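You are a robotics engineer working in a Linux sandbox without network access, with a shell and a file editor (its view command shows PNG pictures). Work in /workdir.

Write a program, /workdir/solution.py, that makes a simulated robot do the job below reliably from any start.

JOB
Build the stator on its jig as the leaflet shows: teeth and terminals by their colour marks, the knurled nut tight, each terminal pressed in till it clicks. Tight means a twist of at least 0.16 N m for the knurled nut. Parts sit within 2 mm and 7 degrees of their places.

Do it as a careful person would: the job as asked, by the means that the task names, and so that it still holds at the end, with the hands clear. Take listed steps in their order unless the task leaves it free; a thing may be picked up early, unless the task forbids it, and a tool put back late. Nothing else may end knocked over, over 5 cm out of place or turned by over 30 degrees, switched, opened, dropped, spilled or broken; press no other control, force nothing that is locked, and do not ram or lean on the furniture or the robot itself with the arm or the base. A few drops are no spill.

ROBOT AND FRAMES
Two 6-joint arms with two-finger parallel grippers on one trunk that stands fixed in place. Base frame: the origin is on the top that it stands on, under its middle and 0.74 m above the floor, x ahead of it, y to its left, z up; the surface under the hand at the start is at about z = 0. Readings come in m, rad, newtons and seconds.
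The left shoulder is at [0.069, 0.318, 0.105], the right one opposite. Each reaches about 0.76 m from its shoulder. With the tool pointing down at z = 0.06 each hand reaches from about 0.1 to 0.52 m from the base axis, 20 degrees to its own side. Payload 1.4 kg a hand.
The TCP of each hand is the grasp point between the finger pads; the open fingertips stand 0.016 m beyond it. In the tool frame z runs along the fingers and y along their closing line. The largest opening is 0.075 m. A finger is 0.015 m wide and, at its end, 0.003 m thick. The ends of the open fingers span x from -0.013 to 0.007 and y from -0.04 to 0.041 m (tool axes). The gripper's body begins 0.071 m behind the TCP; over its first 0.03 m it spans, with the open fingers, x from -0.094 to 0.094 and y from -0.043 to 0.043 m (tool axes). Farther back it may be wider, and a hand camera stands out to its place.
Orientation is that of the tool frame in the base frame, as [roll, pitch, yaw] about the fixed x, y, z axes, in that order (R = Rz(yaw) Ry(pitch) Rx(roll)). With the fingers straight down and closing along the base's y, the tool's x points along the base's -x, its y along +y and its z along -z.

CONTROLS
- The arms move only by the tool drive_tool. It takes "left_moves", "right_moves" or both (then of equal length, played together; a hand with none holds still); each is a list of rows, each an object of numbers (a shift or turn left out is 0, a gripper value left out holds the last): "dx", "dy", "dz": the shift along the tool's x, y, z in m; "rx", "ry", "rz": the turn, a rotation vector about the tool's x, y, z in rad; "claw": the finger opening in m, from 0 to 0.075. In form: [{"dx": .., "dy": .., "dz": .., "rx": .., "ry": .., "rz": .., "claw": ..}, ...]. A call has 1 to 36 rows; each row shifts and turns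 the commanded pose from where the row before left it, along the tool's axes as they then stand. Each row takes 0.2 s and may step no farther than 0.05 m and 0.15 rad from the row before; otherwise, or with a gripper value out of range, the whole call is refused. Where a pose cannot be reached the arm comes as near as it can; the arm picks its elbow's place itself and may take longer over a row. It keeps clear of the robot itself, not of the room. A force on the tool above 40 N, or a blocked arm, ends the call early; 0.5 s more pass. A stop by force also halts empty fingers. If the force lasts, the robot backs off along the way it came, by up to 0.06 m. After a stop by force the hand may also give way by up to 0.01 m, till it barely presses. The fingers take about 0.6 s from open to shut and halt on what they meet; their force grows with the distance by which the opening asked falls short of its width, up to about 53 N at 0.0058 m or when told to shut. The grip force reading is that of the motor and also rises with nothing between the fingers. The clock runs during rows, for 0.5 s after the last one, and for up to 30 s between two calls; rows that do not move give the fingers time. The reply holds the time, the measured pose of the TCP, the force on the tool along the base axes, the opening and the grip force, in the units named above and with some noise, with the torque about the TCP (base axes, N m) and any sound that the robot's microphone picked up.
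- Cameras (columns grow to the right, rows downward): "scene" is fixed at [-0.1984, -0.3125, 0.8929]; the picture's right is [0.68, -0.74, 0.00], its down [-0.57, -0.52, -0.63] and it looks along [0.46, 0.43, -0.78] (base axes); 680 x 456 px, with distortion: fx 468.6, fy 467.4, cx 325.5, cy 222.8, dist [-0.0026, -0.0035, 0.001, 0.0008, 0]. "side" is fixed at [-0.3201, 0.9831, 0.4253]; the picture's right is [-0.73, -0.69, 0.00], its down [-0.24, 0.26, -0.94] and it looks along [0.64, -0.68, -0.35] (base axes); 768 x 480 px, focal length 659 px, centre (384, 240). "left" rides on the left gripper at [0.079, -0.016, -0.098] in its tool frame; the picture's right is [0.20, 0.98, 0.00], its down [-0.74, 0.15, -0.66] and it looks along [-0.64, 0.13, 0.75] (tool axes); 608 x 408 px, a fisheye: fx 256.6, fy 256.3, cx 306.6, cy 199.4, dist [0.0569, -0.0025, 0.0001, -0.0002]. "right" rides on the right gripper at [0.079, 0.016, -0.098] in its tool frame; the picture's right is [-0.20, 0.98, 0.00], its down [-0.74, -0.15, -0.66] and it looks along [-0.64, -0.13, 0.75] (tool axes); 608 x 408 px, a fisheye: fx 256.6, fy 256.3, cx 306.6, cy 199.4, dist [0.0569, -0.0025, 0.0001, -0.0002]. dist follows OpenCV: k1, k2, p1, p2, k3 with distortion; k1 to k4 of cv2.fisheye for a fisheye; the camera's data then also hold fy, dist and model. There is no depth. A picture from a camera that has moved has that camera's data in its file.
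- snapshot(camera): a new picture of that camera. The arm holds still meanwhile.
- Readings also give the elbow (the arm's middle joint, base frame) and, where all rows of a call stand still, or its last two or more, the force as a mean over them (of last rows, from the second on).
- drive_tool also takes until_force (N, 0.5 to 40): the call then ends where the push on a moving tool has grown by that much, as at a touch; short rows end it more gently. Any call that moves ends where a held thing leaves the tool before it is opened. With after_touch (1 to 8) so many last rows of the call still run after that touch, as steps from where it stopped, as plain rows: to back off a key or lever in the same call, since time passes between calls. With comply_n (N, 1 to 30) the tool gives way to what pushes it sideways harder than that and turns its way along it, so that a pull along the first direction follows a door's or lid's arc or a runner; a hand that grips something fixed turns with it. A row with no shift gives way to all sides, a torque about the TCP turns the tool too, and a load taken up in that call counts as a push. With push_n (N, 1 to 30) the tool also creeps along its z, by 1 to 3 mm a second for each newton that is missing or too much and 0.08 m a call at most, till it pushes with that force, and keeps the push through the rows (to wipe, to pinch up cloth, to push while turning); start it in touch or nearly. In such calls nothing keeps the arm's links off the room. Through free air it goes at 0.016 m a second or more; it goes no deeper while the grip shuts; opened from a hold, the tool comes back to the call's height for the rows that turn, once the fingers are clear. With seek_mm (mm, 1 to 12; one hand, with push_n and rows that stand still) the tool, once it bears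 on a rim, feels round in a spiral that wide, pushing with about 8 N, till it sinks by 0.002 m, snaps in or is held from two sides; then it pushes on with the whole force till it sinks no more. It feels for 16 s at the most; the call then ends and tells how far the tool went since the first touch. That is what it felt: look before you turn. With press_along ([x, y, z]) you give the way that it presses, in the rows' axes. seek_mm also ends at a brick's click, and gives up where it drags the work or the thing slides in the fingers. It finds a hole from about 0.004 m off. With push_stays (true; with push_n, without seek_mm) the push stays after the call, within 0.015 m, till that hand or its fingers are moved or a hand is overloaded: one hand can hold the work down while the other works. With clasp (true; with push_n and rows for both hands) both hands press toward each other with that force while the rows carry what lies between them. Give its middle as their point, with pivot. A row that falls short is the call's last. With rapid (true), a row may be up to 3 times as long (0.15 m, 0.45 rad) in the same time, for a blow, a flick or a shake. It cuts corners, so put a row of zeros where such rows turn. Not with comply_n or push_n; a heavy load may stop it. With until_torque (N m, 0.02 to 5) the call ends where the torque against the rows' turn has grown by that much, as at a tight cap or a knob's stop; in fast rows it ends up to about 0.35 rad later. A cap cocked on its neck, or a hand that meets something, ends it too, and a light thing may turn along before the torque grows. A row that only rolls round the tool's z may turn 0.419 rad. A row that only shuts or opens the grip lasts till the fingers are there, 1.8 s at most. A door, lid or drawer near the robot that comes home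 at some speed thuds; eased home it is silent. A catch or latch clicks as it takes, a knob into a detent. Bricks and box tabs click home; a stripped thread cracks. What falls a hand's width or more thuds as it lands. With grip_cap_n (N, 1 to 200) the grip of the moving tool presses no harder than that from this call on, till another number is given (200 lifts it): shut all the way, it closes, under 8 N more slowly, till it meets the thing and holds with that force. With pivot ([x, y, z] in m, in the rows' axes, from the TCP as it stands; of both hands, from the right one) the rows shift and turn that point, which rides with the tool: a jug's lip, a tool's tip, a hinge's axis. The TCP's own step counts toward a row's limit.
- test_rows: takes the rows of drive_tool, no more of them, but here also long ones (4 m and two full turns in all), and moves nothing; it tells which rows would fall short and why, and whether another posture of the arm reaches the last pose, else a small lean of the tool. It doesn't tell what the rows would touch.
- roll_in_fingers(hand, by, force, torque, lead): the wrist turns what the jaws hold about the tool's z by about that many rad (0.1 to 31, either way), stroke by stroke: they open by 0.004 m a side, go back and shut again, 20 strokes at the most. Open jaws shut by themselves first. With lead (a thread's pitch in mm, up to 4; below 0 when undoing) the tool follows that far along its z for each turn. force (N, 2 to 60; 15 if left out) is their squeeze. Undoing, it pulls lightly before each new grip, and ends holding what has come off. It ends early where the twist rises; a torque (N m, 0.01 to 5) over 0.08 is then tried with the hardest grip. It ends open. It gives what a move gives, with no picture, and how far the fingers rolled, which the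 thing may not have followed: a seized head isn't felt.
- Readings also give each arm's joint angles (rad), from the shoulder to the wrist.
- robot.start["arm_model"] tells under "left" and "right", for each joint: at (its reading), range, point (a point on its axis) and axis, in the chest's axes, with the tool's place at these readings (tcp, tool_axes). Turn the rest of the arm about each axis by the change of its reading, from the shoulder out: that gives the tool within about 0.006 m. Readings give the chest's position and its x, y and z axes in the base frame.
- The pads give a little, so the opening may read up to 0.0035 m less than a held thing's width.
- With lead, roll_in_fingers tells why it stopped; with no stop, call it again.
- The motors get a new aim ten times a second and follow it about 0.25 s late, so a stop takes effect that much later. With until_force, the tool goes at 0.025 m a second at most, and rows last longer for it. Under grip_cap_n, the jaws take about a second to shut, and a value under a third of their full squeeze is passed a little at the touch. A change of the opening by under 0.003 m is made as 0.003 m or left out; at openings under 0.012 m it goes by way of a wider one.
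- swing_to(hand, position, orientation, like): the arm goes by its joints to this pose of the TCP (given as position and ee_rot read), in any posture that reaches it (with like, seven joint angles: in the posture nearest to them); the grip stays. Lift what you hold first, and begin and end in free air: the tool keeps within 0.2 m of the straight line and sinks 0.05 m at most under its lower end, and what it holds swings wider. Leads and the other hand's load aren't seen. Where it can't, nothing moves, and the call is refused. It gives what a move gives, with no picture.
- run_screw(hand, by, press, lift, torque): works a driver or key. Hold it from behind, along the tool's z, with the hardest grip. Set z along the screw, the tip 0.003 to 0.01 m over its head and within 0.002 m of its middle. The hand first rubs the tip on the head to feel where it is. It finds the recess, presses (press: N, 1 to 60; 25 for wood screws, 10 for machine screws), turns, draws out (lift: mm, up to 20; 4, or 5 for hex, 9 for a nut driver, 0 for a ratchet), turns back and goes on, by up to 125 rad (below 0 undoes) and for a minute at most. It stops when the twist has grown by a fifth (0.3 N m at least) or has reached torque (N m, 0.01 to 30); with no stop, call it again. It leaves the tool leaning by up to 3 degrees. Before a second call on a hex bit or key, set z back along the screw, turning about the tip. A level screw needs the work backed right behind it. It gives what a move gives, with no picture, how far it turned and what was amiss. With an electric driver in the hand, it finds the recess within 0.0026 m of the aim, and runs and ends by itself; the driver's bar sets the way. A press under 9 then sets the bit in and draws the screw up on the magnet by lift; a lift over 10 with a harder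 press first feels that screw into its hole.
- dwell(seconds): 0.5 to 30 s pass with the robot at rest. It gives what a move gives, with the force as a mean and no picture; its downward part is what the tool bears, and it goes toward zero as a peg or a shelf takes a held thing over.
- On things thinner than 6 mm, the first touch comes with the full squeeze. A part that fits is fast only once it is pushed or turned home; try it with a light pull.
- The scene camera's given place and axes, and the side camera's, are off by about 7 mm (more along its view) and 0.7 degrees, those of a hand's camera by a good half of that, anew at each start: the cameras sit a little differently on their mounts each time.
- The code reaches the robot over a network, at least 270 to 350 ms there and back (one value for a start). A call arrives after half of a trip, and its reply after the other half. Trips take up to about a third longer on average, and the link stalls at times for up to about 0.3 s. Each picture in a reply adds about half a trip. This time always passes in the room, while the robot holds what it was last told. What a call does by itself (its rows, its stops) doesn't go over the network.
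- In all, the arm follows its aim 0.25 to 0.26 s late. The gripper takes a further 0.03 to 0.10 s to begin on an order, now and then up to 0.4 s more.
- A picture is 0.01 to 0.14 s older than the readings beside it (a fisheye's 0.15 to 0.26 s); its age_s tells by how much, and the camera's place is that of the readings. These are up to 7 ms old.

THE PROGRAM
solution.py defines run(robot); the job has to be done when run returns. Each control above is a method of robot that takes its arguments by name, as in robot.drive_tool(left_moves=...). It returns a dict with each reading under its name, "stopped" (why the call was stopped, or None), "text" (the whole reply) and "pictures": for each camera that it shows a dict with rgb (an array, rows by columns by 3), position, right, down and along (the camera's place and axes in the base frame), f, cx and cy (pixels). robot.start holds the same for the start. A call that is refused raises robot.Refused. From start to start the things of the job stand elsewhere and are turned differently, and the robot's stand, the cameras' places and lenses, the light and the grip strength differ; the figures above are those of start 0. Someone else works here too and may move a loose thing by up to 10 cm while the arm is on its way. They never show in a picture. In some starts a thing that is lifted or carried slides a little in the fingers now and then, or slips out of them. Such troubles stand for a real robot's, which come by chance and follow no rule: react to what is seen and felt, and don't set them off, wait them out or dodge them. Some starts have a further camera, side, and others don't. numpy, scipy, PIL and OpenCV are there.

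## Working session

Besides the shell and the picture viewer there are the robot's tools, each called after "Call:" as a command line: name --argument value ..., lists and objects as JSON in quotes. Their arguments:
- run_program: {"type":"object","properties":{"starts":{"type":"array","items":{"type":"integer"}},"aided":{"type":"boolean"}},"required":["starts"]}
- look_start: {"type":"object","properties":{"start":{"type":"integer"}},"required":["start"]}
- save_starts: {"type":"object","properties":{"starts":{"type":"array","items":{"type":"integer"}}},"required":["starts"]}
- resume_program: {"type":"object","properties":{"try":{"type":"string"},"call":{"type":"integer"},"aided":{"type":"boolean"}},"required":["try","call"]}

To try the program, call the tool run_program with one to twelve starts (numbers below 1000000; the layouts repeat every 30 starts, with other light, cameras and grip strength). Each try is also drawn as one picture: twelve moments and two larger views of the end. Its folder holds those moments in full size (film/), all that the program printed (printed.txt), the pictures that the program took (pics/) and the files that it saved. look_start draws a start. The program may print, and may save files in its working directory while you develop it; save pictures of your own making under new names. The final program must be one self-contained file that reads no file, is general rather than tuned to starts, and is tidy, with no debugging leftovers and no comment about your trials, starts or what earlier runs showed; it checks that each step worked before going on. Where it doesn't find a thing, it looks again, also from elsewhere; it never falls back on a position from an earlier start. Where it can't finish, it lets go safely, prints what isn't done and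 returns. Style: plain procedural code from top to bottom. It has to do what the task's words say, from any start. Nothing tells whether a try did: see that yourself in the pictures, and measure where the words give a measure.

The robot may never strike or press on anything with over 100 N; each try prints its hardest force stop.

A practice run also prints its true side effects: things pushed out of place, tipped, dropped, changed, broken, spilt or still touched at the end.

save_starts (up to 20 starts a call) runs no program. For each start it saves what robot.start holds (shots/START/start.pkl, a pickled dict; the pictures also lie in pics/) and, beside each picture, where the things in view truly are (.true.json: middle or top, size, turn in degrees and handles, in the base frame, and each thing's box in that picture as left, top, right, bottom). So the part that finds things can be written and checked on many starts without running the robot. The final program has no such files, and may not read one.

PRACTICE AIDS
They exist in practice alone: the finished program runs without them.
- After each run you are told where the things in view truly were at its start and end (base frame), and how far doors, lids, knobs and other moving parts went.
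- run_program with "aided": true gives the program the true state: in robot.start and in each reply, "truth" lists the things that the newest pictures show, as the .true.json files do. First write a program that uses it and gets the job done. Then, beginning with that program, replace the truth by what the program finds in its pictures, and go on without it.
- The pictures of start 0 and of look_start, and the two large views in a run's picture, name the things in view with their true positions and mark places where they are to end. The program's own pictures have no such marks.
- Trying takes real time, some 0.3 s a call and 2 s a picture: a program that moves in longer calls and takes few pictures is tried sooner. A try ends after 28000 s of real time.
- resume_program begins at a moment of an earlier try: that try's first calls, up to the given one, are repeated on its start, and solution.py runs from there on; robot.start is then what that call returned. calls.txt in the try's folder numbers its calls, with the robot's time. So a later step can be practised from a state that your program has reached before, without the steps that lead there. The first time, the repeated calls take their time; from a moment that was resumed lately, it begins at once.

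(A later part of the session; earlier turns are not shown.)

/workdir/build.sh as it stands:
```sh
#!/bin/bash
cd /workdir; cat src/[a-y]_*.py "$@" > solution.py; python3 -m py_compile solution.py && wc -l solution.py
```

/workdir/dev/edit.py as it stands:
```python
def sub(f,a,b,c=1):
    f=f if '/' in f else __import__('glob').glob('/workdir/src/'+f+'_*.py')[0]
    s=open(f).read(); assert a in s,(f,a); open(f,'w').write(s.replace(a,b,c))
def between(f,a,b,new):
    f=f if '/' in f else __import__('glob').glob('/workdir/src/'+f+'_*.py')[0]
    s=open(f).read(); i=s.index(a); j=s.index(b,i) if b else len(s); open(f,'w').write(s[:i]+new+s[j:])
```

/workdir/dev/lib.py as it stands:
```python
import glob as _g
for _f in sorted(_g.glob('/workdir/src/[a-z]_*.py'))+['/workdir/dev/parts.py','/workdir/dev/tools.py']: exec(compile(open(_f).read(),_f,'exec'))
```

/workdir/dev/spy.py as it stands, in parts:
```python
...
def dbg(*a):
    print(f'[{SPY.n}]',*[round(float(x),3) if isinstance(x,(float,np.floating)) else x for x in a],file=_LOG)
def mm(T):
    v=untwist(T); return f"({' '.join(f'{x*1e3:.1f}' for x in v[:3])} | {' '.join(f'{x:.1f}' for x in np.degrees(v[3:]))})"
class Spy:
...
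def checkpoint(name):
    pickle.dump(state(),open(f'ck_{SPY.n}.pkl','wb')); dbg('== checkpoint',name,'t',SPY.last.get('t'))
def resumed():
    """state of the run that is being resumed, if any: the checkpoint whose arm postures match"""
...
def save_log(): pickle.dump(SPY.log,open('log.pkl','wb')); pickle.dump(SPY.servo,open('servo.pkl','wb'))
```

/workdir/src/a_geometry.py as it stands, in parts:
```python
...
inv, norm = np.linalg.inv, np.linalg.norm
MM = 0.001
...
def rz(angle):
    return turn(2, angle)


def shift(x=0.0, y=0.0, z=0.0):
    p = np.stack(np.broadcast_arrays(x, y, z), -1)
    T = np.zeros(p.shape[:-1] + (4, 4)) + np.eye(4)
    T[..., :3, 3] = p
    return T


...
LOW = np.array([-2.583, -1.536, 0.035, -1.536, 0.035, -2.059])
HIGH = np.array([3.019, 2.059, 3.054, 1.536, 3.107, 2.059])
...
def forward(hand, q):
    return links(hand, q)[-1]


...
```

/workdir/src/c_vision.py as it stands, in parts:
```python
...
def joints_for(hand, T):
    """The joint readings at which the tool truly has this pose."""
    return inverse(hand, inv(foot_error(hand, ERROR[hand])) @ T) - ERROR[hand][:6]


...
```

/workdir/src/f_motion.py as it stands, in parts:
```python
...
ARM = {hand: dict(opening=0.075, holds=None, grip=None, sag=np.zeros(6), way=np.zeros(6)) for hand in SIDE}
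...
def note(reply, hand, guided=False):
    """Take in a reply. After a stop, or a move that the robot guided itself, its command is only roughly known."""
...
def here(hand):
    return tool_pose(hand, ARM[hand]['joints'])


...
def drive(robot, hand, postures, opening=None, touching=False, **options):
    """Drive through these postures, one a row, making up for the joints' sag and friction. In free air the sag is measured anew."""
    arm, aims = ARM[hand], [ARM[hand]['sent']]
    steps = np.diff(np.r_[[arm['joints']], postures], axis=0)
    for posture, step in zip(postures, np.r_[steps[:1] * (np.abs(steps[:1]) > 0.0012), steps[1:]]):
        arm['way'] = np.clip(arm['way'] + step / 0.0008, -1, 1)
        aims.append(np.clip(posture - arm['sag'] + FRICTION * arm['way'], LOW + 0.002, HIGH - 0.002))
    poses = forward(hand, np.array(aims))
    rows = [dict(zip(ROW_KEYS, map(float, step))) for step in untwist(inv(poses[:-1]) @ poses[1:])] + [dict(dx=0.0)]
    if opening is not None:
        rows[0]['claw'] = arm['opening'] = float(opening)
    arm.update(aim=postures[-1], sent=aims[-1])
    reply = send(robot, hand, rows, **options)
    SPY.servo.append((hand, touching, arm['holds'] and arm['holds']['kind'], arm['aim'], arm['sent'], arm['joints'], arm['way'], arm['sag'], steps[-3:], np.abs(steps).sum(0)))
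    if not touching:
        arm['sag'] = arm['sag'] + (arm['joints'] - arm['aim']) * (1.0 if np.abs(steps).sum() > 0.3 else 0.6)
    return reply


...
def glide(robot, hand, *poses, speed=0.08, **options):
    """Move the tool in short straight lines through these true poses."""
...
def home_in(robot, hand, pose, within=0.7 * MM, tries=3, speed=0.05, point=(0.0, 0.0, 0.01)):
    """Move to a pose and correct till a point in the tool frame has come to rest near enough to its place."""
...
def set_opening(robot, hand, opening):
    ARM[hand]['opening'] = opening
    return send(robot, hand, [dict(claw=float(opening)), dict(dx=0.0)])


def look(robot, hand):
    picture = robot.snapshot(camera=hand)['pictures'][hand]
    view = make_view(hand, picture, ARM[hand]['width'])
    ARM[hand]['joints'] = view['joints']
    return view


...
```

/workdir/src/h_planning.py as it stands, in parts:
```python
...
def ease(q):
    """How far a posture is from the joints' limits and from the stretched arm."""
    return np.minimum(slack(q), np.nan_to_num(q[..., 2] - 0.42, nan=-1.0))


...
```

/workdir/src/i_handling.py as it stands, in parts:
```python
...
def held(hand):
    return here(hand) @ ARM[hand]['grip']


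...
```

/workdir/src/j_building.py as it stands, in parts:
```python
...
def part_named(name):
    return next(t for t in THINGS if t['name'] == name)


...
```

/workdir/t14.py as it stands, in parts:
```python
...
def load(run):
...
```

View /workdir/v/a.png

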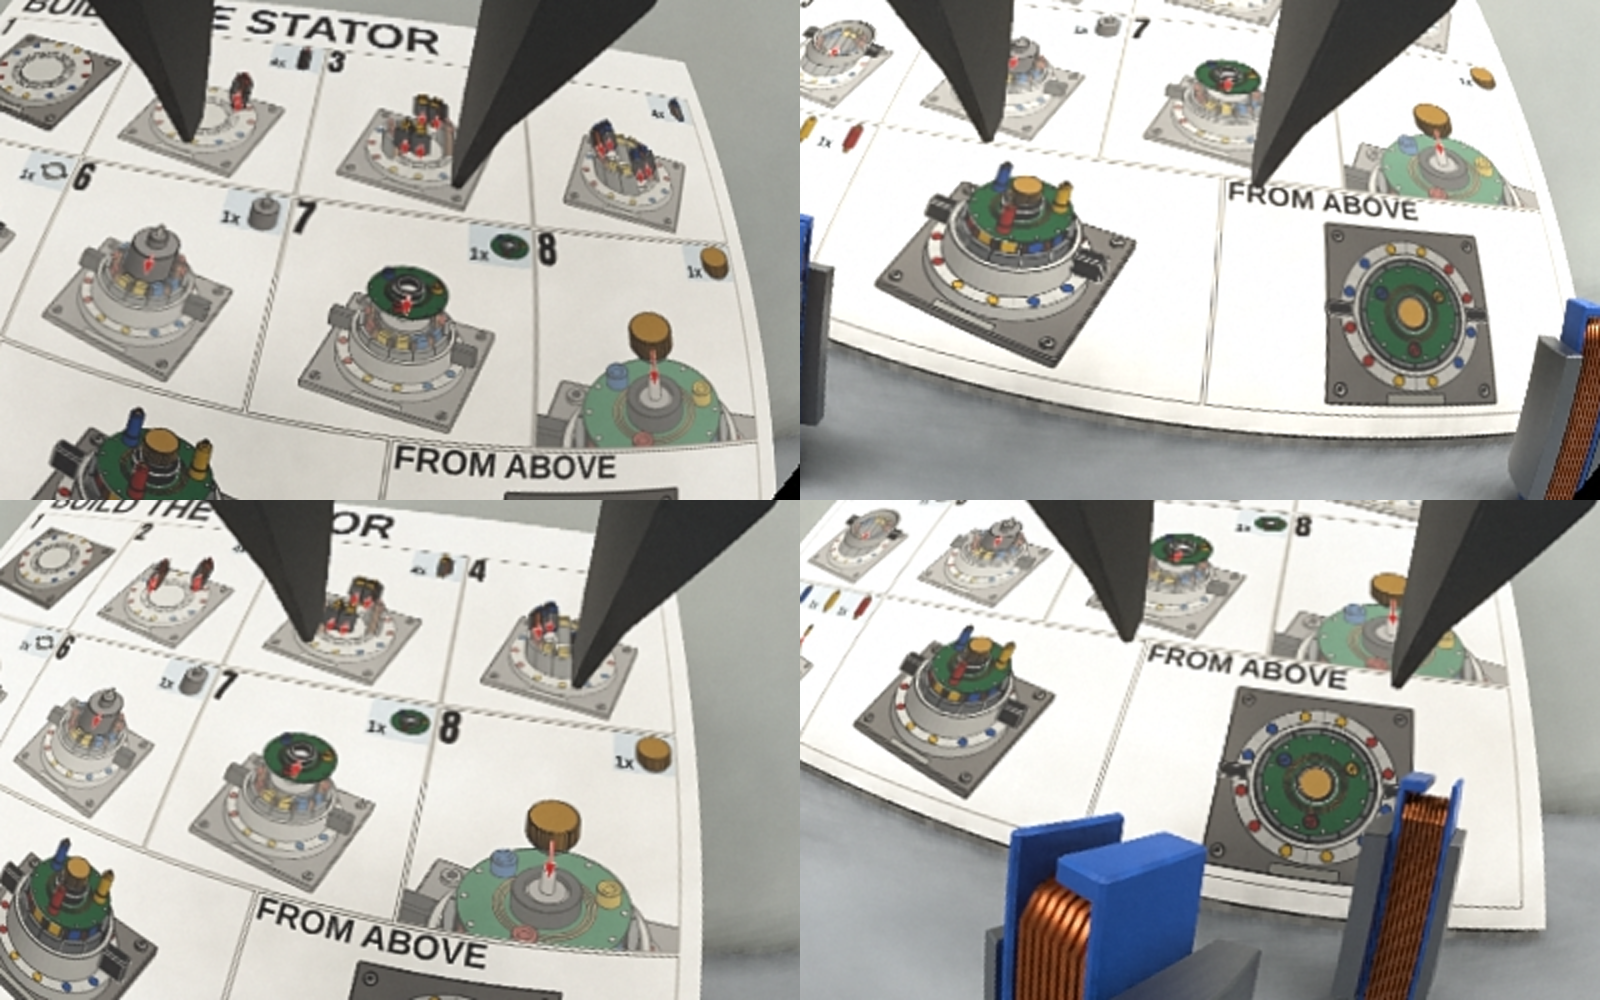

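```bash
cd /workdir && cat runs/016_start0/printed.txt | head -30; grep -n "nut\|locate\|load" runs/016_start0/debug.txt | cut -c1-200 | head -30; python3 - <<'E'
import json,glob
f=sorted(glob.glob('/workdir/shots/0/*.true.json')+glob.glob('/workdir/shots/0/pics/*.true.json'))
print(f)
d=json.load(open(f[0])); print(json.dumps(d)[:1200])
E
cat t32.py
```

```text
4:[407] PLAN left nut [ 0.356 -0.171  0.011] up 89 None [0.16  0.407 0.   ]
6:[409] inspect nut 0.478 0.979 (-5.2 -2.3 2.0 | 0.1 0.0 2.4)
10:[413] inspect nut 0.467 0.984 (1.0 0.2 -0.4 | 0.1 0.0 -0.7)
13:[416] load 0 [0.74 0.75] [0.98 0.98] (0.4 1.0 0.5 | 2.4 0.0 0.0)
15:[418] load 0 [0.78 0.8 ] [0.98 0.98] (0.1 0.9 0.6 | -0.3 -0.1 -0.0)
17:[424] inspect nut 0.689 0.978 (-0.5 -1.6 -1.4 | 0.1 0.0 -4.2)
18:[424] PLAN left nut [0.162 0.405 0.011] up 1 0 [0.295 0.232 0.091]
20:[426] inspect nut 0.776 0.981 (1.5 2.6 -0.6 | -0.0 0.0 -0.1)
23:[429] inspect nut 0.637 0.978 (0.1 0.1 -0.4 | -0.0 0.0 0.7)
26:[432] load 0 [0.82 0.82] [0.98 0.98] (-0.0 0.4 -0.3 | -0.4 0.8 0.0)
28:[434] load 0 [0.56 0.55] [0.92 0.93] (-0.1 -0.1 -0.2 | -0.2 0.4 0.0)
29:[434] locate None 0.628 (-0.9 -0.3 0.9 | -0.0 0.0 -0.1)
30:[434] locate board 0.669 (-1.8 -0.6 2.1 | -0.2 0.2 0.0)
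33:[437] load 0 [0.49 0.49] [0.86 0.86] (0.3 0.3 -0.5 | 0.2 -0.4 0.0)
34:[437] locate None 0.673 (-1.2 -0.4 0.9 | -0.0 0.1 -0.1)
35:[437] locate board 0.653 (-2.1 -0.8 2.3 | -0.2 0.3 -0.1)
38:[440] nut 0.015 (1.3 0.4 16.1 | -0.2 -0.2 0.0) [1.8, -0.6, -0.7]
39:[441] nut 0.012 (0.3 0.6 13.3 | 0.2 -0.1 0.1) [0.5, -0.2, -0.3]
40:[442] nut 0.009 (0.6 -0.0 11.2 | -0.0 -0.4 -0.2) [1.6, 0.3, 0.0]
41:[443] nut 0.006 (0.7 0.1 10.9 | -0.0 -0.4 -0.1) [0.8, 1.6, 2.2]
42:[444] == checkpoint nut on stud t 778.0
['/workdir/shots/0/pics/000_left.true.json', '/workdir/shots/0/pics/000_right.true.json', '/workdir/shots/0/pics/000_scene.true.json', '/workdir/shots/0/pics/000_side.true.json']
{"time_s": 0.0, "things": [{"name": "red wound tooth", "centre": [0.349, 0.102, 0.031], "size": [0.022, 0.026, 0.061], "yaw": -34.0, "tilt": 0, "foot_top_z": [0.0, 0.061]}, {"name": "red wound tooth", "centre": [0.156, 0.506, 0.031], "size": [0.022, 0.026, 0.061], "yaw": -48.0, "tilt": 0, "foot_top_z": [0.0, 0.061], "box": [107, 51, 173, 106]}, {"name": "yellow wound tooth", "centre": [0.073, 0.072, 0.031], "size": [0.022, 0.026, 0.061], "yaw": -67.0, "tilt": 0, "foot_top_z": [0.0, 0.061]}, {"name": "yellow wound tooth", "centre": [0.341, 0.345, 0.031], "size": [0.022, 0.026, 0.061], "yaw": 34.0, "tilt": 0, "foot_top_z": [0.0, 0.061], "box": [47, 196, 83, 239]}, {"name": "blue wound tooth", "centre": [0.482, 0.086, 0.031], "size": [0.022, 0.026, 0.061], "yaw": 68.0, "tilt": 0, "foot_top_z": [0.0, 0.061], "box": [-4, 230, 20, 266]}, {"name": "blue wound tooth", "centre": [0.455, 0.284, 0.031], "size": [0.022, 0.026, 0.061], "yaw": 31.0, "tilt": 0, "foot_top_z": [0.0, 0.061], "box": [51, 238, 83, 279]}, {"name": "red wound tooth", "centre": [0.454, 0.381, 0.031], "size": [0.022, 0.026, 0.061], "yaw": 131.0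, "tilt": 0, "foot_top_z": [0.0, 0.061], "box": [97, 249, 129, 292]}, {"name": 
exec(open('/workdir/dev/showlog.py').read())
L=load_log(sys.argv[1]); ns=sorted(L); 
S=L[ns[-1]]['state']
for t in S['things']:
    if t['kind'] in FLAT or len(sys.argv)>2: print(t['name'],None if t['pose'] is None else mm(t['pose']),round(t['merit'],2))
```

```bash
cd /workdir && cat > dev/e11.py <<'E'
def truths(robot,hand,names=('nut','board','mandrel','sleeve','terminal')):
    v=look(robot,hand)
    T=robot.truth or []
    T=T['things'] if isinstance(T,dict) else T
    dbg('   TRUE',[(t['name'].split()[-1],t['centre'],t['yaw'],t['tilt']) for t in T if any(n in t['name'] for n in names)],[{k:v for k,v in robot.truth.items() if k!='things'}] if isinstance(robot.truth,dict) else '')
    return v
def run(robot):
    robot=Spy(robot)
    try:
        resumed(); hand='left'; arm=ARM[hand]; board=part_named('board')
        truths(robot,hand)
        axis=shift(*held(hand)[:2,3]); tool=here(hand)
        angles=np.arange(-4.2,4.2,0.05)
        q=joints_for(hand,axis@rz(-angles)@inv(axis)@tool); ok=ease(q)>0.03
        dbg('range',angles[ok][[0,-1]],ok.sum()*0.05,arm['joints'])
        lo,hi=max(angles[ok][0],-1.5),min(angles[ok][-1],1.5)
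        def about(a,z): 
            T=axis@rz(-a)@inv(axis)@tool; T[...,2,3]=z; return T
        def sweep(a,b,z,**k):
            n=int(abs(b-a)/0.13)+2
            return drive(robot,hand,joints_for(hand,about(np.linspace(a,b,n)[1:],z)),**k)
        a=0.0
        for k in range(10):
            z=here(hand)[2,3]
            r=sweep(a,hi,z-0.004,touching=True)
            dbg('turned',k,round(hi-a,2),mm(inv(about(hi,tool[2,3]))@here(hand)),r[hand+'_ft_force'],r[hand+'_moment'],r[hand+'_grip_width'])
            z=here(hand)[2,3]
            glide(robot,hand,about(hi,z),touching=True)
            nut=arm['holds']; arm['holds']=None
            set_opening(robot,hand,0.041)
            truths(robot,hand)
            r=sweep(hi,lo,z); a=lo
            home_in(robot,hand,about(lo,z),1*MM)
            set_opening(robot,hand,0.0); arm['holds']=nut
            dbg('gripped',mm(inv(about(lo,tool[2,3]))@here(hand)),arm['width'],arm['reply'][hand+'_grip_force'])
            checkpoint('stroke')
    except Exception:
        import traceback; dbg(traceback.format_exc())
    finally: save_log()
E
./build.sh dev/spy.py dev/e11.py
```

```text
1680 solution.py
```

Call:
resume_program --try "016_start0" --call 444 --aided true

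```text
start 0: the program ran to its end; ended at 954 s after 75 calls; force stops 0; side effects: none; picture: runs/017_start0/film.png
truly, at the start (base frame, m): red wound tooth middle [0.349, 0.102, 0.031], turned -34.0 degrees; red wound tooth middle [0.156, 0.506, 0.031], turned -48.0 degrees; yellow wound tooth middle [0.073, 0.072, 0.031], turned -67.0 degrees; yellow wound tooth middle [0.341, 0.345, 0.031], turned 34.0 degrees; blue wound tooth middle [0.482, 0.086, 0.031], turned 68.0 degrees; blue wound tooth middle [0.455, 0.284, 0.031], turned 31.0 degrees; red wound tooth middle [0.454, 0.381, 0.031], turned 131.0 degrees; red wound tooth middle [0.522, -0.056, 0.031], turned -151.0 degrees; yellow wound tooth middle [0.169, 0.434, 0.031], turned -169.0 degrees; yellow wound tooth middle [0.328, 0.014, 0.031], turned 7.0 degrees; blue wound tooth middle [0.461, 0.336, 0.031], turned -91.0 degrees; blue wound tooth middle [0.411, 0.129, 0.031], turned -113.0 degrees; stator sleeve middle [0.381, 0.62, 0.015], turned 32.0 degrees; centring mandrel middle [0.448, 0.461, 0.041], turned -89.0 degrees; connection board middle [0.417, -0.02, 0.008], turned -85.0 degrees; knurled nut middle [0.341, -0.177, 0.01], turned -69.0 degrees
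truly, at the end (base frame, m): red wound tooth middle [0.261, 0.254, 0.046], turned 135.0 degrees; red wound tooth middle [0.3, 0.185, 0.046], turned -75.0 degrees; yellow wound tooth middle [0.25, 0.214, 0.046], turned -166.0 degrees; blue wound tooth middle [0.319, 0.254, 0.046], turned 45.0 degrees; blue wound tooth middle [0.3, 0.265, 0.046], turned 75.0 degrees; red wound tooth middle [0.279, 0.265, 0.046], turned 105.0 degrees; red wound tooth middle [0.319, 0.196, 0.046], turned -45.0 degrees; yellow wound tooth middle [0.25, 0.235, 0.046], turned 166.0 degrees; blue wound tooth middle [0.279, 0.185, 0.046], turned -106.0 degrees; blue wound tooth middle [0.261, 0.196, 0.046], turned -136.0 degrees; stator sleeve middle [0.29, 0.225, 0.039], turned -89.0 degrees; centring mandrel middle [0.291, 0.225, 0.065], turned -45.0 degrees; connection board middle [0.291, 0.225, 0.084], turned -83.0 degrees; knurled nut middle [0.291, 0.225, 0.106], turned 95.0 degrees; red terminal middle [0.253, -0.217, 0.006], turned 165.0 degrees; yellow terminal middle [0.173, -0.036, 0.006], turned -37.0 degrees
```

```bash
cd /workdir && cat runs/017_start0/debug.txt | grep -v "   home" | cut -c1-330
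```

```text
[445] resumed (np.float64(0.025385450445569495), '/workdir/runs/016_start0/ck_444.pkl')
[446]    TRUE [('sleeve', [0.29, 0.224, 0.039], -88.0, 0), ('mandrel', [0.289, 0.225, 0.065], -54.0, 0), ('board', [0.289, 0.225, 0.084], -90.0, 0), ('nut', [0.288, 0.224, 0.116], -62.0, 1), ('terminal', [0.253, -0.217, 0.006], 165.0, 90), ('terminal', [0.173, -0.036, 0.006], -37.0, 90)] 
[446] range [-4.2  3. ] 5.3 [0.1947 0.0014 1.8119 1.3328 1.5515 0.7298]
[447] turned 0 1.5 (-0.5 -0.7 3.5 | 0.3 0.1 0.1) [1.5, 0.1, -0.1] [0.01, -0.01, 0.0] 0.029
[450]    TRUE [('sleeve', [0.29, 0.224, 0.039], -88.0, 0), ('mandrel', [0.289, 0.225, 0.065], -54.0, 0), ('board', [0.289, 0.224, 0.084], -90.0, 0), ('nut', [0.289, 0.225, 0.109], -148.0, 0), ('terminal', [0.253, -0.217, 0.006], 165.0, 90), ('terminal', [0.173, -0.036, 0.006], -37.0, 90)] 
[455] gripped (1.7 3.8 3.0 | 0.9 0.6 8.5) 0.029 53.3
[455] == checkpoint stroke t 800.6
[456] turned 1 3.0 (1.8 -2.6 3.4 | -1.1 0.3 -8.8) [2.2, 0.2, 2.9] [0.05, 0.11, 0.03] 0.029
[459]    TRUE [('sleeve', [0.29, 0.224, 0.039], -88.0, 0), ('mandrel', [0.291, 0.224, 0.065], -62.0, 0), ('board', [0.29, 0.223, 0.084], -97.0, 0), ('nut', [0.291, 0.224, 0.109], 57.0, 0), ('terminal', [0.253, -0.217, 0.006], 165.0, 90), ('terminal', [0.173, -0.036, 0.006], -37.0, 90)] 
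[464] gripped (0.3 4.1 2.7 | 0.3 0.1 8.5) 0.029 52.6
[464] == checkpoint stroke t 821.6
[465] turned 2 3.0 (0.7 -5.2 3.4 | -2.4 -0.0 -17.0) [3.8, 1.7, 2.5] [0.08, -0.01, 0.08] 0.029
[468]    TRUE [('sleeve', [0.29, 0.224, 0.039], -88.0, 0), ('mandrel', [0.29, 0.224, 0.065], -63.0, 0), ('board', [0.29, 0.223, 0.084], -97.0, 0), ('nut', [0.29, 0.224, 0.108], -89.0, 0), ('terminal', [0.253, -0.217, 0.006], 165.0, 90), ('terminal', [0.173, -0.036, 0.006], -37.0, 90)] 
[473] gripped (0.1 4.0 3.5 | 0.6 0.2 8.5) 0.029 52.8
[473] == checkpoint stroke t 842.8
[474] turned 3 3.0 (-1.1 -8.3 3.6 | -3.5 0.2 -25.7) [4.0, 2.2, 3.3] [0.19, -0.01, 0.06] 0.029
[477]    TRUE [('sleeve', [0.29, 0.224, 0.039], -88.0, 0), ('mandrel', [0.29, 0.223, 0.066], -61.0, 1), ('board', [0.289, 0.222, 0.085], -94.0, 1), ('nut', [0.289, 0.222, 0.108], 136.0, 1), ('terminal', [0.253, -0.217, 0.006], 165.0, 90), ('terminal', [0.173, -0.036, 0.006], -37.0, 90)] 
[482] gripped (1.9 4.3 2.8 | 0.9 0.3 9.0) 0.029 53.5
[482] == checkpoint stroke t 864.1
[483] turned 4 3.0 (-1.2 -11.6 2.3 | -4.6 0.4 -34.9) [3.4, 3.6, 3.1] [0.26, 0.02, 0.07] 0.029
[486]    TRUE [('sleeve', [0.29, 0.224, 0.039], -88.0, 0), ('mandrel', [0.289, 0.221, 0.067], -59.0, 4), ('board', [0.288, 0.22, 0.086], -91.0, 3), ('nut', [0.287, 0.219, 0.109], 17.0, 4), ('terminal', [0.253, -0.217, 0.006], 165.0, 90), ('terminal', [0.173, -0.036, 0.006], -37.0, 90)] 
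[491] gripped (0.9 3.8 2.6 | 0.8 0.1 8.7) 0.029 53.0
[491] == checkpoint stroke t 885.1
[492] turned 5 3.0 (-2.9 -14.1 1.5 | -5.6 0.1 -43.7) [4.7, 2.5, 4.4] [0.22, -0.01, 0.04] 0.029
[495]    TRUE [('sleeve', [0.29, 0.224, 0.039], -89.0, 0), ('mandrel', [0.289, 0.221, 0.068], -56.0, 5), ('board', [0.287, 0.219, 0.087], -90.0, 4), ('nut', [0.286, 0.217, 0.109], -95.0, 5), ('terminal', [0.253, -0.217, 0.006], 165.0, 90), ('terminal', [0.173, -0.036, 0.006], -37.0, 90)] 
[500] gripped (1.0 4.4 1.5 | 0.3 0.2 8.8) 0.028 53.1
[500] == checkpoint stroke t 906.1
[501] turned 6 3.0 (-5.4 -15.0 1.0 | -6.9 0.3 -52.4) [3.1, 4.8, 4.6] [0.24, -0.08, 0.02] 0.028
[504]    TRUE [('sleeve', [0.29, 0.223, 0.039], -89.0, 0), ('mandrel', [0.289, 0.22, 0.068], -51.0, 6), ('board', [0.288, 0.218, 0.087], -88.0, 5), ('nut', [0.287, 0.216, 0.109], 165.0, 6), ('terminal', [0.253, -0.217, 0.006], 165.0, 90), ('terminal', [0.173, -0.036, 0.006], -37.0, 90)] 
[509] gripped (0.9 3.1 0.5 | 0.6 0.2 8.6) 0.029 52.5
[509] == checkpoint stroke t 927.0
[510] turned 7 3.0 (-7.1 -18.8 -1.0 | -7.7 0.3 -61.0) [4.4, 6.2, 3.9] [0.34, 0.04, 0.08] 0.029
[513]    TRUE [('sleeve', [0.29, 0.224, 0.039], -88.0, 0), ('mandrel', [0.29, 0.225, 0.065], -45.0, 0), ('board', [0.29, 0.226, 0.084], -85.0, 0), ('nut', [0.29, 0.225, 0.106], 91.0, 0), ('terminal', [0.253, -0.217, 0.006], 165.0, 90), ('terminal', [0.173, -0.036, 0.006], -37.0, 90)] 
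[518] gripped (-1.5 7.5 -3.1 | -0.0 0.0 8.8) 0.0 26.3
[518] == checkpoint stroke t 948.3
[519] Traceback (most recent call last):
  File "solution.py", line 1666, in run
    r=sweep(a,hi,z-0.004,touching=True)
  File "solution.py", line 1662, in sweep
    return drive(robot,hand,joints_for(hand,about(np.linspace(a,b,n)[1:],z)),**k)
  File "solution.py", line 1008, in drive
    reply = send(robot, hand, rows, **options)
  File "solution.py", line 990, in send
    reply = note(robot.drive_tool(**{hand + '_moves': rows[first:first + 36]}, **options), hand)
  File "solution.py", line 980, in note
    raise Mishap(f"the {thing['name']} has slipped out of the fingers")
<run_path>.Mishap: the nut has slipped out of the fingers
```

```bash
cd /workdir && python3 - <<'E'
exec(open('/workdir/dev/edit.py').read())
sub('f',"    arm, aims = ARM[hand], [ARM[hand]['sent']]\n","    arm, aims, postures = ARM[hand], [ARM[hand]['sent']], np.clip(postures, LOW + 0.01, HIGH - 0.01)\n")
s=open('dev/e11.py').read()
s=s.replace("lo,hi=max(angles[ok][0],-1.5),min(angles[ok][-1],1.5)","lo,hi=-1.2,2.0").replace("range(10)","range(15)").replace("z=here(hand)[2,3]\n            r=sweep(a,hi,z-0.004,touching=True)","z=Z\n            r=sweep(a,hi,z-0.002,touching=True)").replace("a=0.0\n","a=0.0; Z=tool[2,3]-0.007\n")
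s=s.replace("            z=here(hand)[2,3]\n            glide(robot,hand,about(hi,z),touching=True)\n","")
open('dev/e11.py','w').write(s)
E
./build.sh dev/spy.py dev/e11.py
```

```text
1678 solution.py
```

Call:
resume_program --try "016_start0" --call 444 --aided true

```text
start 0: the program ran to its end; ended at 1057 s after 107 calls; force stops 0; side effects: st nut is still touched; picture: runs/018_start0/film.png
truly, at the start (base frame, m): red wound tooth middle [0.349, 0.102, 0.031], turned -34.0 degrees; red wound tooth middle [0.156, 0.506, 0.031], turned -48.0 degrees; yellow wound tooth middle [0.073, 0.072, 0.031], turned -67.0 degrees; yellow wound tooth middle [0.341, 0.345, 0.031], turned 34.0 degrees; blue wound tooth middle [0.482, 0.086, 0.031], turned 68.0 degrees; blue wound tooth middle [0.455, 0.284, 0.031], turned 31.0 degrees; red wound tooth middle [0.454, 0.381, 0.031], turned 131.0 degrees; red wound tooth middle [0.522, -0.056, 0.031], turned -151.0 degrees; yellow wound tooth middle [0.169, 0.434, 0.031], turned -169.0 degrees; yellow wound tooth middle [0.328, 0.014, 0.031], turned 7.0 degrees; blue wound tooth middle [0.461, 0.336, 0.031], turned -91.0 degrees; blue wound tooth middle [0.411, 0.129, 0.031], turned -113.0 degrees; stator sleeve middle [0.381, 0.62, 0.015], turned 32.0 degrees; centring mandrel middle [0.448, 0.461, 0.041], turned -89.0 degrees; connection board middle [0.417, -0.02, 0.008], turned -85.0 degrees; knurled nut middle [0.341, -0.177, 0.01], turned -69.0 degrees
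truly, at the end (base frame, m): red wound tooth middle [0.261, 0.254, 0.046], turned 135.0 degrees; red wound tooth middle [0.3, 0.185, 0.046], turned -75.0 degrees; yellow wound tooth middle [0.25, 0.215, 0.046], turned -165.0 degrees; blue wound tooth middle [0.32, 0.254, 0.046], turned 45.0 degrees; blue wound tooth middle [0.301, 0.265, 0.046], turned 75.0 degrees; red wound tooth middle [0.279, 0.265, 0.046], turned 105.0 degrees; red wound tooth middle [0.319, 0.195, 0.046], turned -45.0 degrees; yellow wound tooth middle [0.33, 0.235, 0.046], turned 15.0 degrees; yellow wound tooth middle [0.25, 0.236, 0.046], turned 164.0 degrees; blue wound tooth middle [0.279, 0.185, 0.046], turned -105.0 degrees; blue wound tooth middle [0.261, 0.196, 0.046], turned -135.0 degrees; stator sleeve middle [0.29, 0.224, 0.039], turned -88.0 degrees; centring mandrel middle [0.29, 0.224, 0.065], turned 137.0 degrees; connection board middle [0.29, 0.224, 0.084], turned 101.0 degrees; knurled nut middle [0.29, 0.224, 0.102], turned 142.0 degrees; red terminal middle [0.253, -0.217, 0.006], turned 165.0 degrees
```

```bash
cd /workdir && cat runs/018_start0/debug.txt | grep -v "   home" | sed "s/, ('terminal.*//; s/('sleeve[^)]*), //" | cut -c1-200
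```

```text
[445] resumed (np.float64(0.02323826117782605), '/workdir/runs/016_start0/ck_444.pkl')
[446]    TRUE [('mandrel', [0.289, 0.225, 0.065], -54.0, 0), ('board', [0.289, 0.225, 0.084], -90.0, 0), ('nut', [0.288, 0.224, 0.116], -62.0, 1)
[446] range [-4.2  3. ] 5.3 [0.1945 0.0002 1.8124 1.3328 1.5518 0.7297]
[447] turned 0 2.0 (-1.3 -0.3 6.4 | -0.0 -0.6 -0.2) [2.4, -1.0, 2.4] [0.0, 0.14, 0.03] 0.029
[449]    TRUE [('mandrel', [0.29, 0.224, 0.065], -58.0, 0), ('board', [0.29, 0.223, 0.084], -93.0, 0), ('nut', [0.29, 0.224, 0.109], -176.0, 0)
[454] gripped (1.7 0.4 6.6 | 0.1 0.4 0.3) 0.029 52.9
[454] == checkpoint stroke t 800.3
[455] turned 1 3.2 (1.0 -0.1 6.9 | -0.0 0.1 -0.4) [0.7, 0.5, 1.6] [-0.07, 0.14, 0.08] 0.029
[457]    TRUE [('mandrel', [0.29, 0.224, 0.065], -61.0, 0), ('board', [0.29, 0.223, 0.084], -96.0, 0), ('nut', [0.29, 0.224, 0.108], 1.0, 0)
[461] gripped (-0.0 -0.5 7.4 | -0.1 -0.1 0.0) 0.029 53.1
[461] == checkpoint stroke t 818.8
[462] turned 2 3.2 (-0.8 -0.3 7.5 | -0.2 -0.2 -0.1) [2.3, 0.4, 2.4] [-0.07, 0.08, -0.01] 0.029
[464]    TRUE [('mandrel', [0.29, 0.224, 0.065], -63.0, 0), ('board', [0.29, 0.223, 0.084], -99.0, 0), ('nut', [0.29, 0.224, 0.108], 178.0, 0)
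[467] gripped (-0.3 -0.0 6.7 | -0.0 0.0 -0.6) 0.029 52.8
[467] == checkpoint stroke t 835.7
[468] turned 3 3.2 (-1.0 -0.2 7.5 | -0.3 -0.4 -0.1) [1.0, 1.2, 1.6] [-0.04, 0.12, 0.0] 0.029
[470]    TRUE [('mandrel', [0.29, 0.224, 0.065], -64.0, 0), ('board', [0.29, 0.223, 0.084], -99.0, 0), ('nut', [0.29, 0.224, 0.107], -6.0, 0)
[475] gripped (1.1 -0.2 7.2 | 0.4 0.0 0.2) 0.029 52.9
[475] == checkpoint stroke t 855.6
[476] turned 4 3.2 (0.2 0.0 7.7 | 0.1 -0.4 -0.1) [1.8, 0.3, 2.9] [-0.02, 0.12, 0.05] 0.029
[478]    TRUE [('mandrel', [0.291, 0.224, 0.065], -65.0, 0), ('board', [0.29, 0.223, 0.084], -101.0, 0), ('nut', [0.291, 0.224, 0.106], 171.0, 0)
[483] gripped (0.2 0.4 7.5 | -0.1 -0.1 0.3) 0.029 52.3
[483] == checkpoint stroke t 875.7
[484] turned 5 3.2 (-0.8 0.3 8.5 | -0.2 -0.2 -0.3) [2.4, 0.3, 1.8] [-0.05, 0.12, 0.04] 0.029
[486]    TRUE [('mandrel', [0.29, 0.224, 0.065], -67.0, 0), ('board', [0.289, 0.223, 0.084], -103.0, 0), ('nut', [0.29, 0.224, 0.106], -12.0, 0)
[490] gripped (0.6 -0.3 7.0 | -0.2 -0.2 0.2) 0.029 52.6
[490] == checkpoint stroke t 894.1
[491] turned 6 3.2 (-0.3 -0.3 7.5 | -0.0 -0.5 -0.1) [1.5, -0.8, 2.1] [0.0, 0.2, 0.07] 0.029
[493]    TRUE [('mandrel', [0.29, 0.224, 0.065], -67.0, 0), ('board', [0.29, 0.223, 0.084], -103.0, 0), ('nut', [0.29, 0.224, 0.105], 166.0, 0)
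[496] gripped (0.7 0.0 6.4 | -0.0 0.2 -0.1) 0.029 52.7
[496] == checkpoint stroke t 911.1
[497] turned 7 3.2 (-0.3 -0.9 6.9 | -0.2 -0.6 -0.1) [1.4, 0.1, 3.8] [-0.09, 0.17, 0.0] 0.029
[499]    TRUE [('mandrel', [0.29, 0.224, 0.065], -68.0, 0), ('board', [0.29, 0.223, 0.084], -103.0, 0), ('nut', [0.29, 0.224, 0.105], -18.0, 0)
[503] gripped (0.1 0.0 8.3 | -0.2 -0.1 -0.3) 0.029 52.8
[503] == checkpoint stroke t 929.6
[504] turned 8 3.2 (0.4 -0.9 8.4 | 0.1 -0.3 -0.1) [-2.3, 0.4, -0.8] [0.05, -0.02, 0.06] 0.029
[506]    TRUE [('mandrel', [0.29, 0.224, 0.065], -69.0, 0), ('board', [0.289, 0.223, 0.084], -104.0, 0), ('nut', [0.29, 0.224, 0.104], 159.0, 0)
[509] gripped (0.6 0.4 7.0 | -0.2 0.1 -0.1) 0.029 53.3
[509] == checkpoint stroke t 946.6
[510] turned 9 3.2 (-0.4 -0.0 7.1 | 0.0 -0.6 -0.2) [2.1, -0.3, 1.7] [-0.01, 0.13, 0.06] 0.029
[512]    TRUE [('mandrel', [0.29, 0.224, 0.065], -70.0, 0), ('board', [0.29, 0.223, 0.084], -106.0, 0), ('nut', [0.29, 0.224, 0.103], -24.0, 0)
[515] gripped (-0.2 -0.2 6.9 | -0.1 0.1 -0.4) 0.029 53.4
[515] == checkpoint stroke t 963.6
[516] turned 10 3.2 (-0.2 -1.0 7.2 | -0.1 -0.4 0.0) [2.7, -0.8, 2.9] [-0.04, 0.18, 0.05] 0.029
[518]    TRUE [('mandrel', [0.29, 0.224, 0.065], -71.0, 0), ('board', [0.289, 0.223, 0.084], -106.0, 0), ('nut', [0.29, 0.224, 0.103], 152.0, 0)
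[522] gripped (0.7 0.0 7.3 | -0.0 0.1 0.1) 0.029 53.1
[522] == checkpoint stroke t 982.0
[523] turned 11 3.2 (-0.0 -0.5 7.5 | 0.2 -0.5 -0.2) [2.7, -0.6, 3.1] [-0.04, 0.08, 0.01] 0.029
[525]    TRUE [('mandrel', [0.29, 0.224, 0.065], -73.0, 0), ('board', [0.289, 0.223, 0.084], -108.0, 0), ('nut', [0.29, 0.224, 0.102], -31.0, 0)
[530] gripped (-1.0 -0.2 7.5 | -0.0 0.1 -0.2) 0.029 53.3
[530] == checkpoint stroke t 1002.0
[531] turned 12 3.2 (-1.4 -0.6 7.1 | -0.3 -0.2 -0.2) [3.0, -0.7, 3.7] [0.0, 0.15, 0.04] 0.029
[533]    TRUE [('mandrel', [0.291, 0.224, 0.065], 141.0, 0), ('board', [0.29, 0.224, 0.084], 106.0, 0), ('nut', [0.291, 0.224, 0.102], 147.0, 0)
[538] gripped (2.3 -0.8 7.1 | -0.0 0.1 -0.1) 0.029 53.0
[538] == checkpoint stroke t 1021.7
[539] turned 13 3.2 (0.5 -0.9 6.7 | -0.2 -0.0 -0.4) [1.8, -0.9, 2.6] [-0.03, 0.11, 0.07] 0.029
[541]    TRUE [('mandrel', [0.29, 0.224, 0.065], -41.0, 0), ('board', [0.29, 0.223, 0.084], -77.0, 0), ('nut', [0.29, 0.224, 0.102], -36.0, 0)
[545] gripped (-0.1 -0.5 7.5 | 0.4 0.1 0.0) 0.029 53.3
[545] == checkpoint stroke t 1040.2
[546] turned 14 3.2 (-1.2 -0.5 7.2 | -0.1 -0.3 -0.4) [1.7, -0.4, 3.8] [-0.05, 0.11, 0.08] 0.029
[548]    TRUE [('mandrel', [0.29, 0.224, 0.065], 137.0, 0), ('board', [0.29, 0.224, 0.084], 101.0, 0), ('nut', [0.29, 0.224, 0.102], 142.0, 0)
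[551] gripped (-0.8 -0.5 6.6 | -0.2 0.0 -0.8) 0.029 52.8
[551] == checkpoint stroke t 1057.3
```

```bash
cd /workdir && cat > dev/e12.py <<'E'
def truths(robot,hand,names=('nut','board','mandrel')):
    v=look(robot,hand)
    T=robot.truth or []
    T=T['things'] if isinstance(T,dict) else T
    dbg('   TRUE',[(t['name'].split()[-1],t['centre'],t['yaw'],t['tilt']) for t in T if any(n in t['name'] for n in names)])
    return v
DATA=[]
def record(robot,hand):
    r=note(robot.dwell(seconds=1.0),hand); arm=ARM[hand]
    DATA.append((hand,arm['sent'].copy(),arm['joints'].copy(),arm['sag'].copy(),r[hand+'_ft_force'],r[hand+'_moment'],r.get(hand+'_mean force')))
    pickle.dump(DATA,open('stiff.pkl','wb'))
    dbg('rec',((arm['sent']-arm['joints'])*1e3).round(1),r.get(hand+'_mean force'),r[hand+'_moment'])
def run(robot):
    robot=Spy(robot)
    try:
        resumed(); hand='left'; arm=ARM[hand]
        truths(robot,hand); tool=here(hand); q0=arm['joints'].copy()
        record(robot,hand)
        for d in [(0,0,-5),(0,0,-10),(0,0,-15),(0,0,-20),(0,0,-5),(5,0,-5),(-5,0,-5),(0,5,-5),(0,-5,-5),(0,0,-5)]:
            glide(robot,hand,shift(*np.array(d)*MM)@tool,touching=True,speed=0.02); dbg(d,mm(inv(tool)@here(hand))); record(robot,hand)
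        truths(robot,hand)
        for j,size in ((0,0.015),(1,0.015),(2,0.015),(3,0.04),(4,0.04),(5,0.04)):
            for s in (1,-1):
                drive(robot,hand,np.array([q0+np.eye(6)[j]*size*s*k for k in (0.5,1)]),touching=True); record(robot,hand)
        truths(robot,hand)
    except Exception:
        import traceback; dbg(traceback.format_exc())
    finally: save_log()
E
./build.sh dev/spy.py dev/e12.py
```

```text
1669 solution.py
```

Call:
resume_program --try "018_start0" --call 551 --aided true

```text
start 0: the program ran to its end; ended at 1140 s after 49 calls; force stops 0; side effects: st nut is still touched; picture: runs/019_start0/film.png
truly, at the start (base frame, m): red wound tooth middle [0.349, 0.102, 0.031], turned -34.0 degrees; red wound tooth middle [0.156, 0.506, 0.031], turned -48.0 degrees; yellow wound tooth middle [0.073, 0.072, 0.031], turned -67.0 degrees; yellow wound tooth middle [0.341, 0.345, 0.031], turned 34.0 degrees; blue wound tooth middle [0.482, 0.086, 0.031], turned 68.0 degrees; blue wound tooth middle [0.455, 0.284, 0.031], turned 31.0 degrees; red wound tooth middle [0.454, 0.381, 0.031], turned 131.0 degrees; red wound tooth middle [0.522, -0.056, 0.031], turned -151.0 degrees; yellow wound tooth middle [0.169, 0.434, 0.031], turned -169.0 degrees; yellow wound tooth middle [0.328, 0.014, 0.031], turned 7.0 degrees; blue wound tooth middle [0.461, 0.336, 0.031], turned -91.0 degrees; blue wound tooth middle [0.411, 0.129, 0.031], turned -113.0 degrees; stator sleeve middle [0.381, 0.62, 0.015], turned 32.0 degrees; centring mandrel middle [0.448, 0.461, 0.041], turned -89.0 degrees; connection board middle [0.417, -0.02, 0.008], turned -85.0 degrees; knurled nut middle [0.341, -0.177, 0.01], turned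 -69.0 degrees
truly, at the end (base frame, m): red wound tooth middle [0.261, 0.254, 0.046], turned 135.0 degrees; red wound tooth middle [0.3, 0.185, 0.046], turned -75.0 degrees; yellow wound tooth middle [0.33, 0.214, 0.046], turned -15.0 degrees; yellow wound tooth middle [0.25, 0.215, 0.046], turned -165.0 degrees; blue wound tooth middle [0.32, 0.254, 0.046], turned 45.0 degrees; blue wound tooth middle [0.301, 0.265, 0.046], turned 75.0 degrees; red wound tooth middle [0.279, 0.265, 0.046], turned 105.0 degrees; red wound tooth middle [0.319, 0.195, 0.046], turned -45.0 degrees; yellow wound tooth middle [0.33, 0.235, 0.046], turned 15.0 degrees; yellow wound tooth middle [0.25, 0.236, 0.046], turned 164.0 degrees; blue wound tooth middle [0.279, 0.185, 0.046], turned -105.0 degrees; blue wound tooth middle [0.261, 0.196, 0.046], turned -135.0 degrees; stator sleeve middle [0.29, 0.224, 0.039], turned -88.0 degrees; centring mandrel middle [0.289, 0.225, 0.066], turned 134.0 degrees; connection board middle [0.289, 0.226, 0.084], turned 98.0 degrees; knurled nut middle [0.289, 0.225, 0.102], turned 139.0 degrees
```

```bash
cd /workdir && cat runs/019_start0/debug.txt | grep -v "call dwell" | cut -c1-200; cat > t35.py <<'E'
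exec(open('/workdir/dev/lib.py').read())
import pickle
D=pickle.load(open(sys.argv[1],'rb'))
def jac(hand,q):
    T=forward(hand,q); out=[]
    for e in np.eye(6):
        U=forward(hand,q+1e-6*e); out.append(np.r_[U[:3,3]-T[:3,3],Rotation.from_matrix(U[:3,:3]@T[:3,:3].T).as_rotvec()]/1e-6)
    return np.array(out).T
X=[];Y=[]
for hand,sent,q,sag,F,M,Fm in D:
    X.append(sent-q); Y.append(-jac(hand,q).T@np.r_[Fm,M])
X=np.array(X);Y=np.array(Y)
for j in range(6):
    p=np.polyfit(X[:,j],Y[:,j],1); print(j,p.round(2),np.std(Y[:,j]-np.polyval(p,X[:,j])).round(3),X[:,j].std().round(4))
E
python3 t35.py runs/019_start0/stiff.pkl
```

```text
[552] resumed (np.float64(0.02312501305661249), '/workdir/runs/018_start0/ck_551.pkl')
[553]    TRUE [('mandrel', [0.29, 0.224, 0.065], 137.0, 0), ('board', [0.29, 0.224, 0.084], 101.0, 0), ('nut', [0.29, 0.224, 0.102], 142.0, 0)]
[554] rec [ -1.1  11.6 -18.4  10.5  -1.8   2.7] [-0.53, -0.71, -0.14] [0.0, 0.06, 0.0]
[555] (0, 0, -5) (0.2 -0.0 0.5 | 0.0 0.7 -0.1)
[556] rec [ 1.7 18.   0.3 -8.1 -0.2 12.2] [1.45, -0.23, 5.52] [0.1, 0.27, -0.02]
[557] (0, 0, -10) (0.6 0.5 0.6 | 0.2 0.6 0.1)
[558] rec [  5.5  23.   15.7 -25.2   4.9  10.3] [0.95, 0.51, 9.04] [0.13, 0.27, -0.02]
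[559] (0, 0, -15) (0.9 0.5 0.9 | 0.6 0.7 0.0)
[560] rec [  4.5  30.2  28.1 -38.5   4.9   8.2] [1.67, 1.62, 13.94] [0.17, 0.24, -0.03]
[561] (0, 0, -20) (1.0 0.3 1.2 | 1.0 0.9 -0.0)
[562] rec [  4.9  38.   39.7 -49.9   6.5   8.5] [0.83, 1.8, 16.23] [0.2, 0.25, -0.04]
[563] (0, 0, -5) (1.3 0.3 0.7 | 0.6 0.7 0.0)
[564] rec [  3.5  18.6 -16.9  10.5   4.6   7.2] [-1.21, 1.15, 0.23] [-0.12, -0.12, -0.04]
[565] (5, 0, -5) (0.5 -2.3 0.1 | -0.1 0.4 0.2)
[566] rec [ -3.   24.9 -12.  -14.2   2.6   3.9] [-3.17, -0.19, 1.71] [-0.04, -0.11, 0.01]
[567] (-5, 0, -5) (0.8 1.0 0.6 | 1.0 0.8 0.1)
[568] rec [ 7.8  9.7 -1.  19.6  4.6 13.4] [2.12, 0.18, 2.47] [0.03, 0.13, -0.05]
[569] (0, 5, -5) (-1.2 -1.4 0.5 | 0.4 1.3 0.3)
[570] rec [ -6.4  20.5 -12.1   3.1  15.3   2.4] [-2.33, -1.8, 1.04] [0.06, -0.14, 0.04]
[571] (0, -5, -5) (3.1 -0.0 0.1 | 0.6 0.2 -0.2)
[572] rec [  9.6  23.8 -10.1  -5.4  -9.8   9.2] [-1.64, 3.28, 2.9] [-0.1, -0.04, -0.04]
[573] (0, 0, -5) (0.1 -0.6 0.6 | 0.5 0.4 -0.1)
[574] rec [-3.3 13.8 -2.9 -1.8 -7.3 -1.6] [0.43, -1.46, 3.16] [0.1, -0.14, 0.02]
[575]    TRUE [('mandrel', [0.291, 0.224, 0.065], 136.0, 0), ('board', [0.291, 0.224, 0.084], 101.0, 0), ('nut', [0.291, 0.224, 0.102], 141.0, 0)]
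[577] rec [  6.2  11.8 -20.   17.3  -8.3   4.7] [0.37, 1.5, -0.2] [-0.1, -0.09, -0.01]
[579] rec [ -4.9   4.2 -20.1  14.4  -7.    4.9] [-0.02, -1.64, -1.71] [-0.02, -0.1, 0.05]
[581] rec [  1.8  17.1 -10.1   7.3  -9.3   5.4] [-1.82, 1.28, 0.52] [-0.04, -0.13, 0.03]
[583] rec [  0.3 -12.   -8.5   2.6 -17.8  -0.2] [1.89, 0.66, -1.63] [-0.01, -0.07, 0.01]
[585] rec [ -1.1  14.7  -6.   11.6 -15.4  -3.5] [0.46, 0.05, 1.8] [0.05, -0.15, 0.02]
[587] rec [ -0.4   8.5 -30.    9.6 -19.2  -0.5] [-1.06, 0.42, -4.01] [-0.05, -0.04, 0.0]
[589] rec [ -0.2   0.8  -8.5  43.9 -14.6   1.1] [1.99, -0.48, 0.13] [-0.01, -0.21, 0.02]
[591] rec [  4.9   8.3 -15.5 -30.1 -13.6   2.9] [-0.37, 0.56, 0.75] [0.04, 0.0, 0.03]
[593] rec [  1.9  12.  -18.6  11.8  20.2   8.3] [-1.03, 0.0, -0.08] [-0.12, -0.1, -0.02]
[595] rec [  0.9   7.2 -14.5   8.9 -49.3   2.6] [-0.09, 0.97, 0.01] [0.14, -0.07, -0.02]
[597] rec [ -1.3  12.4 -20.5  12.3  -1.6  14. ] [-0.66, -0.19, 0.21] [-0.01, -0.08, -0.05]
[599] rec [  2.4   3.  -18.3  12.7  -8.3  -0.7] [-0.06, 0.17, -1.04] [-0.07, -0.08, 0.07]
[600]    TRUE [('mandrel', [0.289, 0.225, 0.066], 134.0, 0), ('board', [0.289, 0.226, 0.084], 98.0, 0), ('nut', [0.289, 0.225, 0.102], 139.0, 0)]
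0 [59.55 -0.02] 0.143 0.0039
1 [70.79 -0.48] 0.563 0.0103
2 [78.51  1.19] 0.269 0.0158
3 [3.53 0.01] 0.295 0.0205
4 [9.32 0.08] 0.127 0.0137
5 [ 3.12 -0.01] 0.061 0.0048
```

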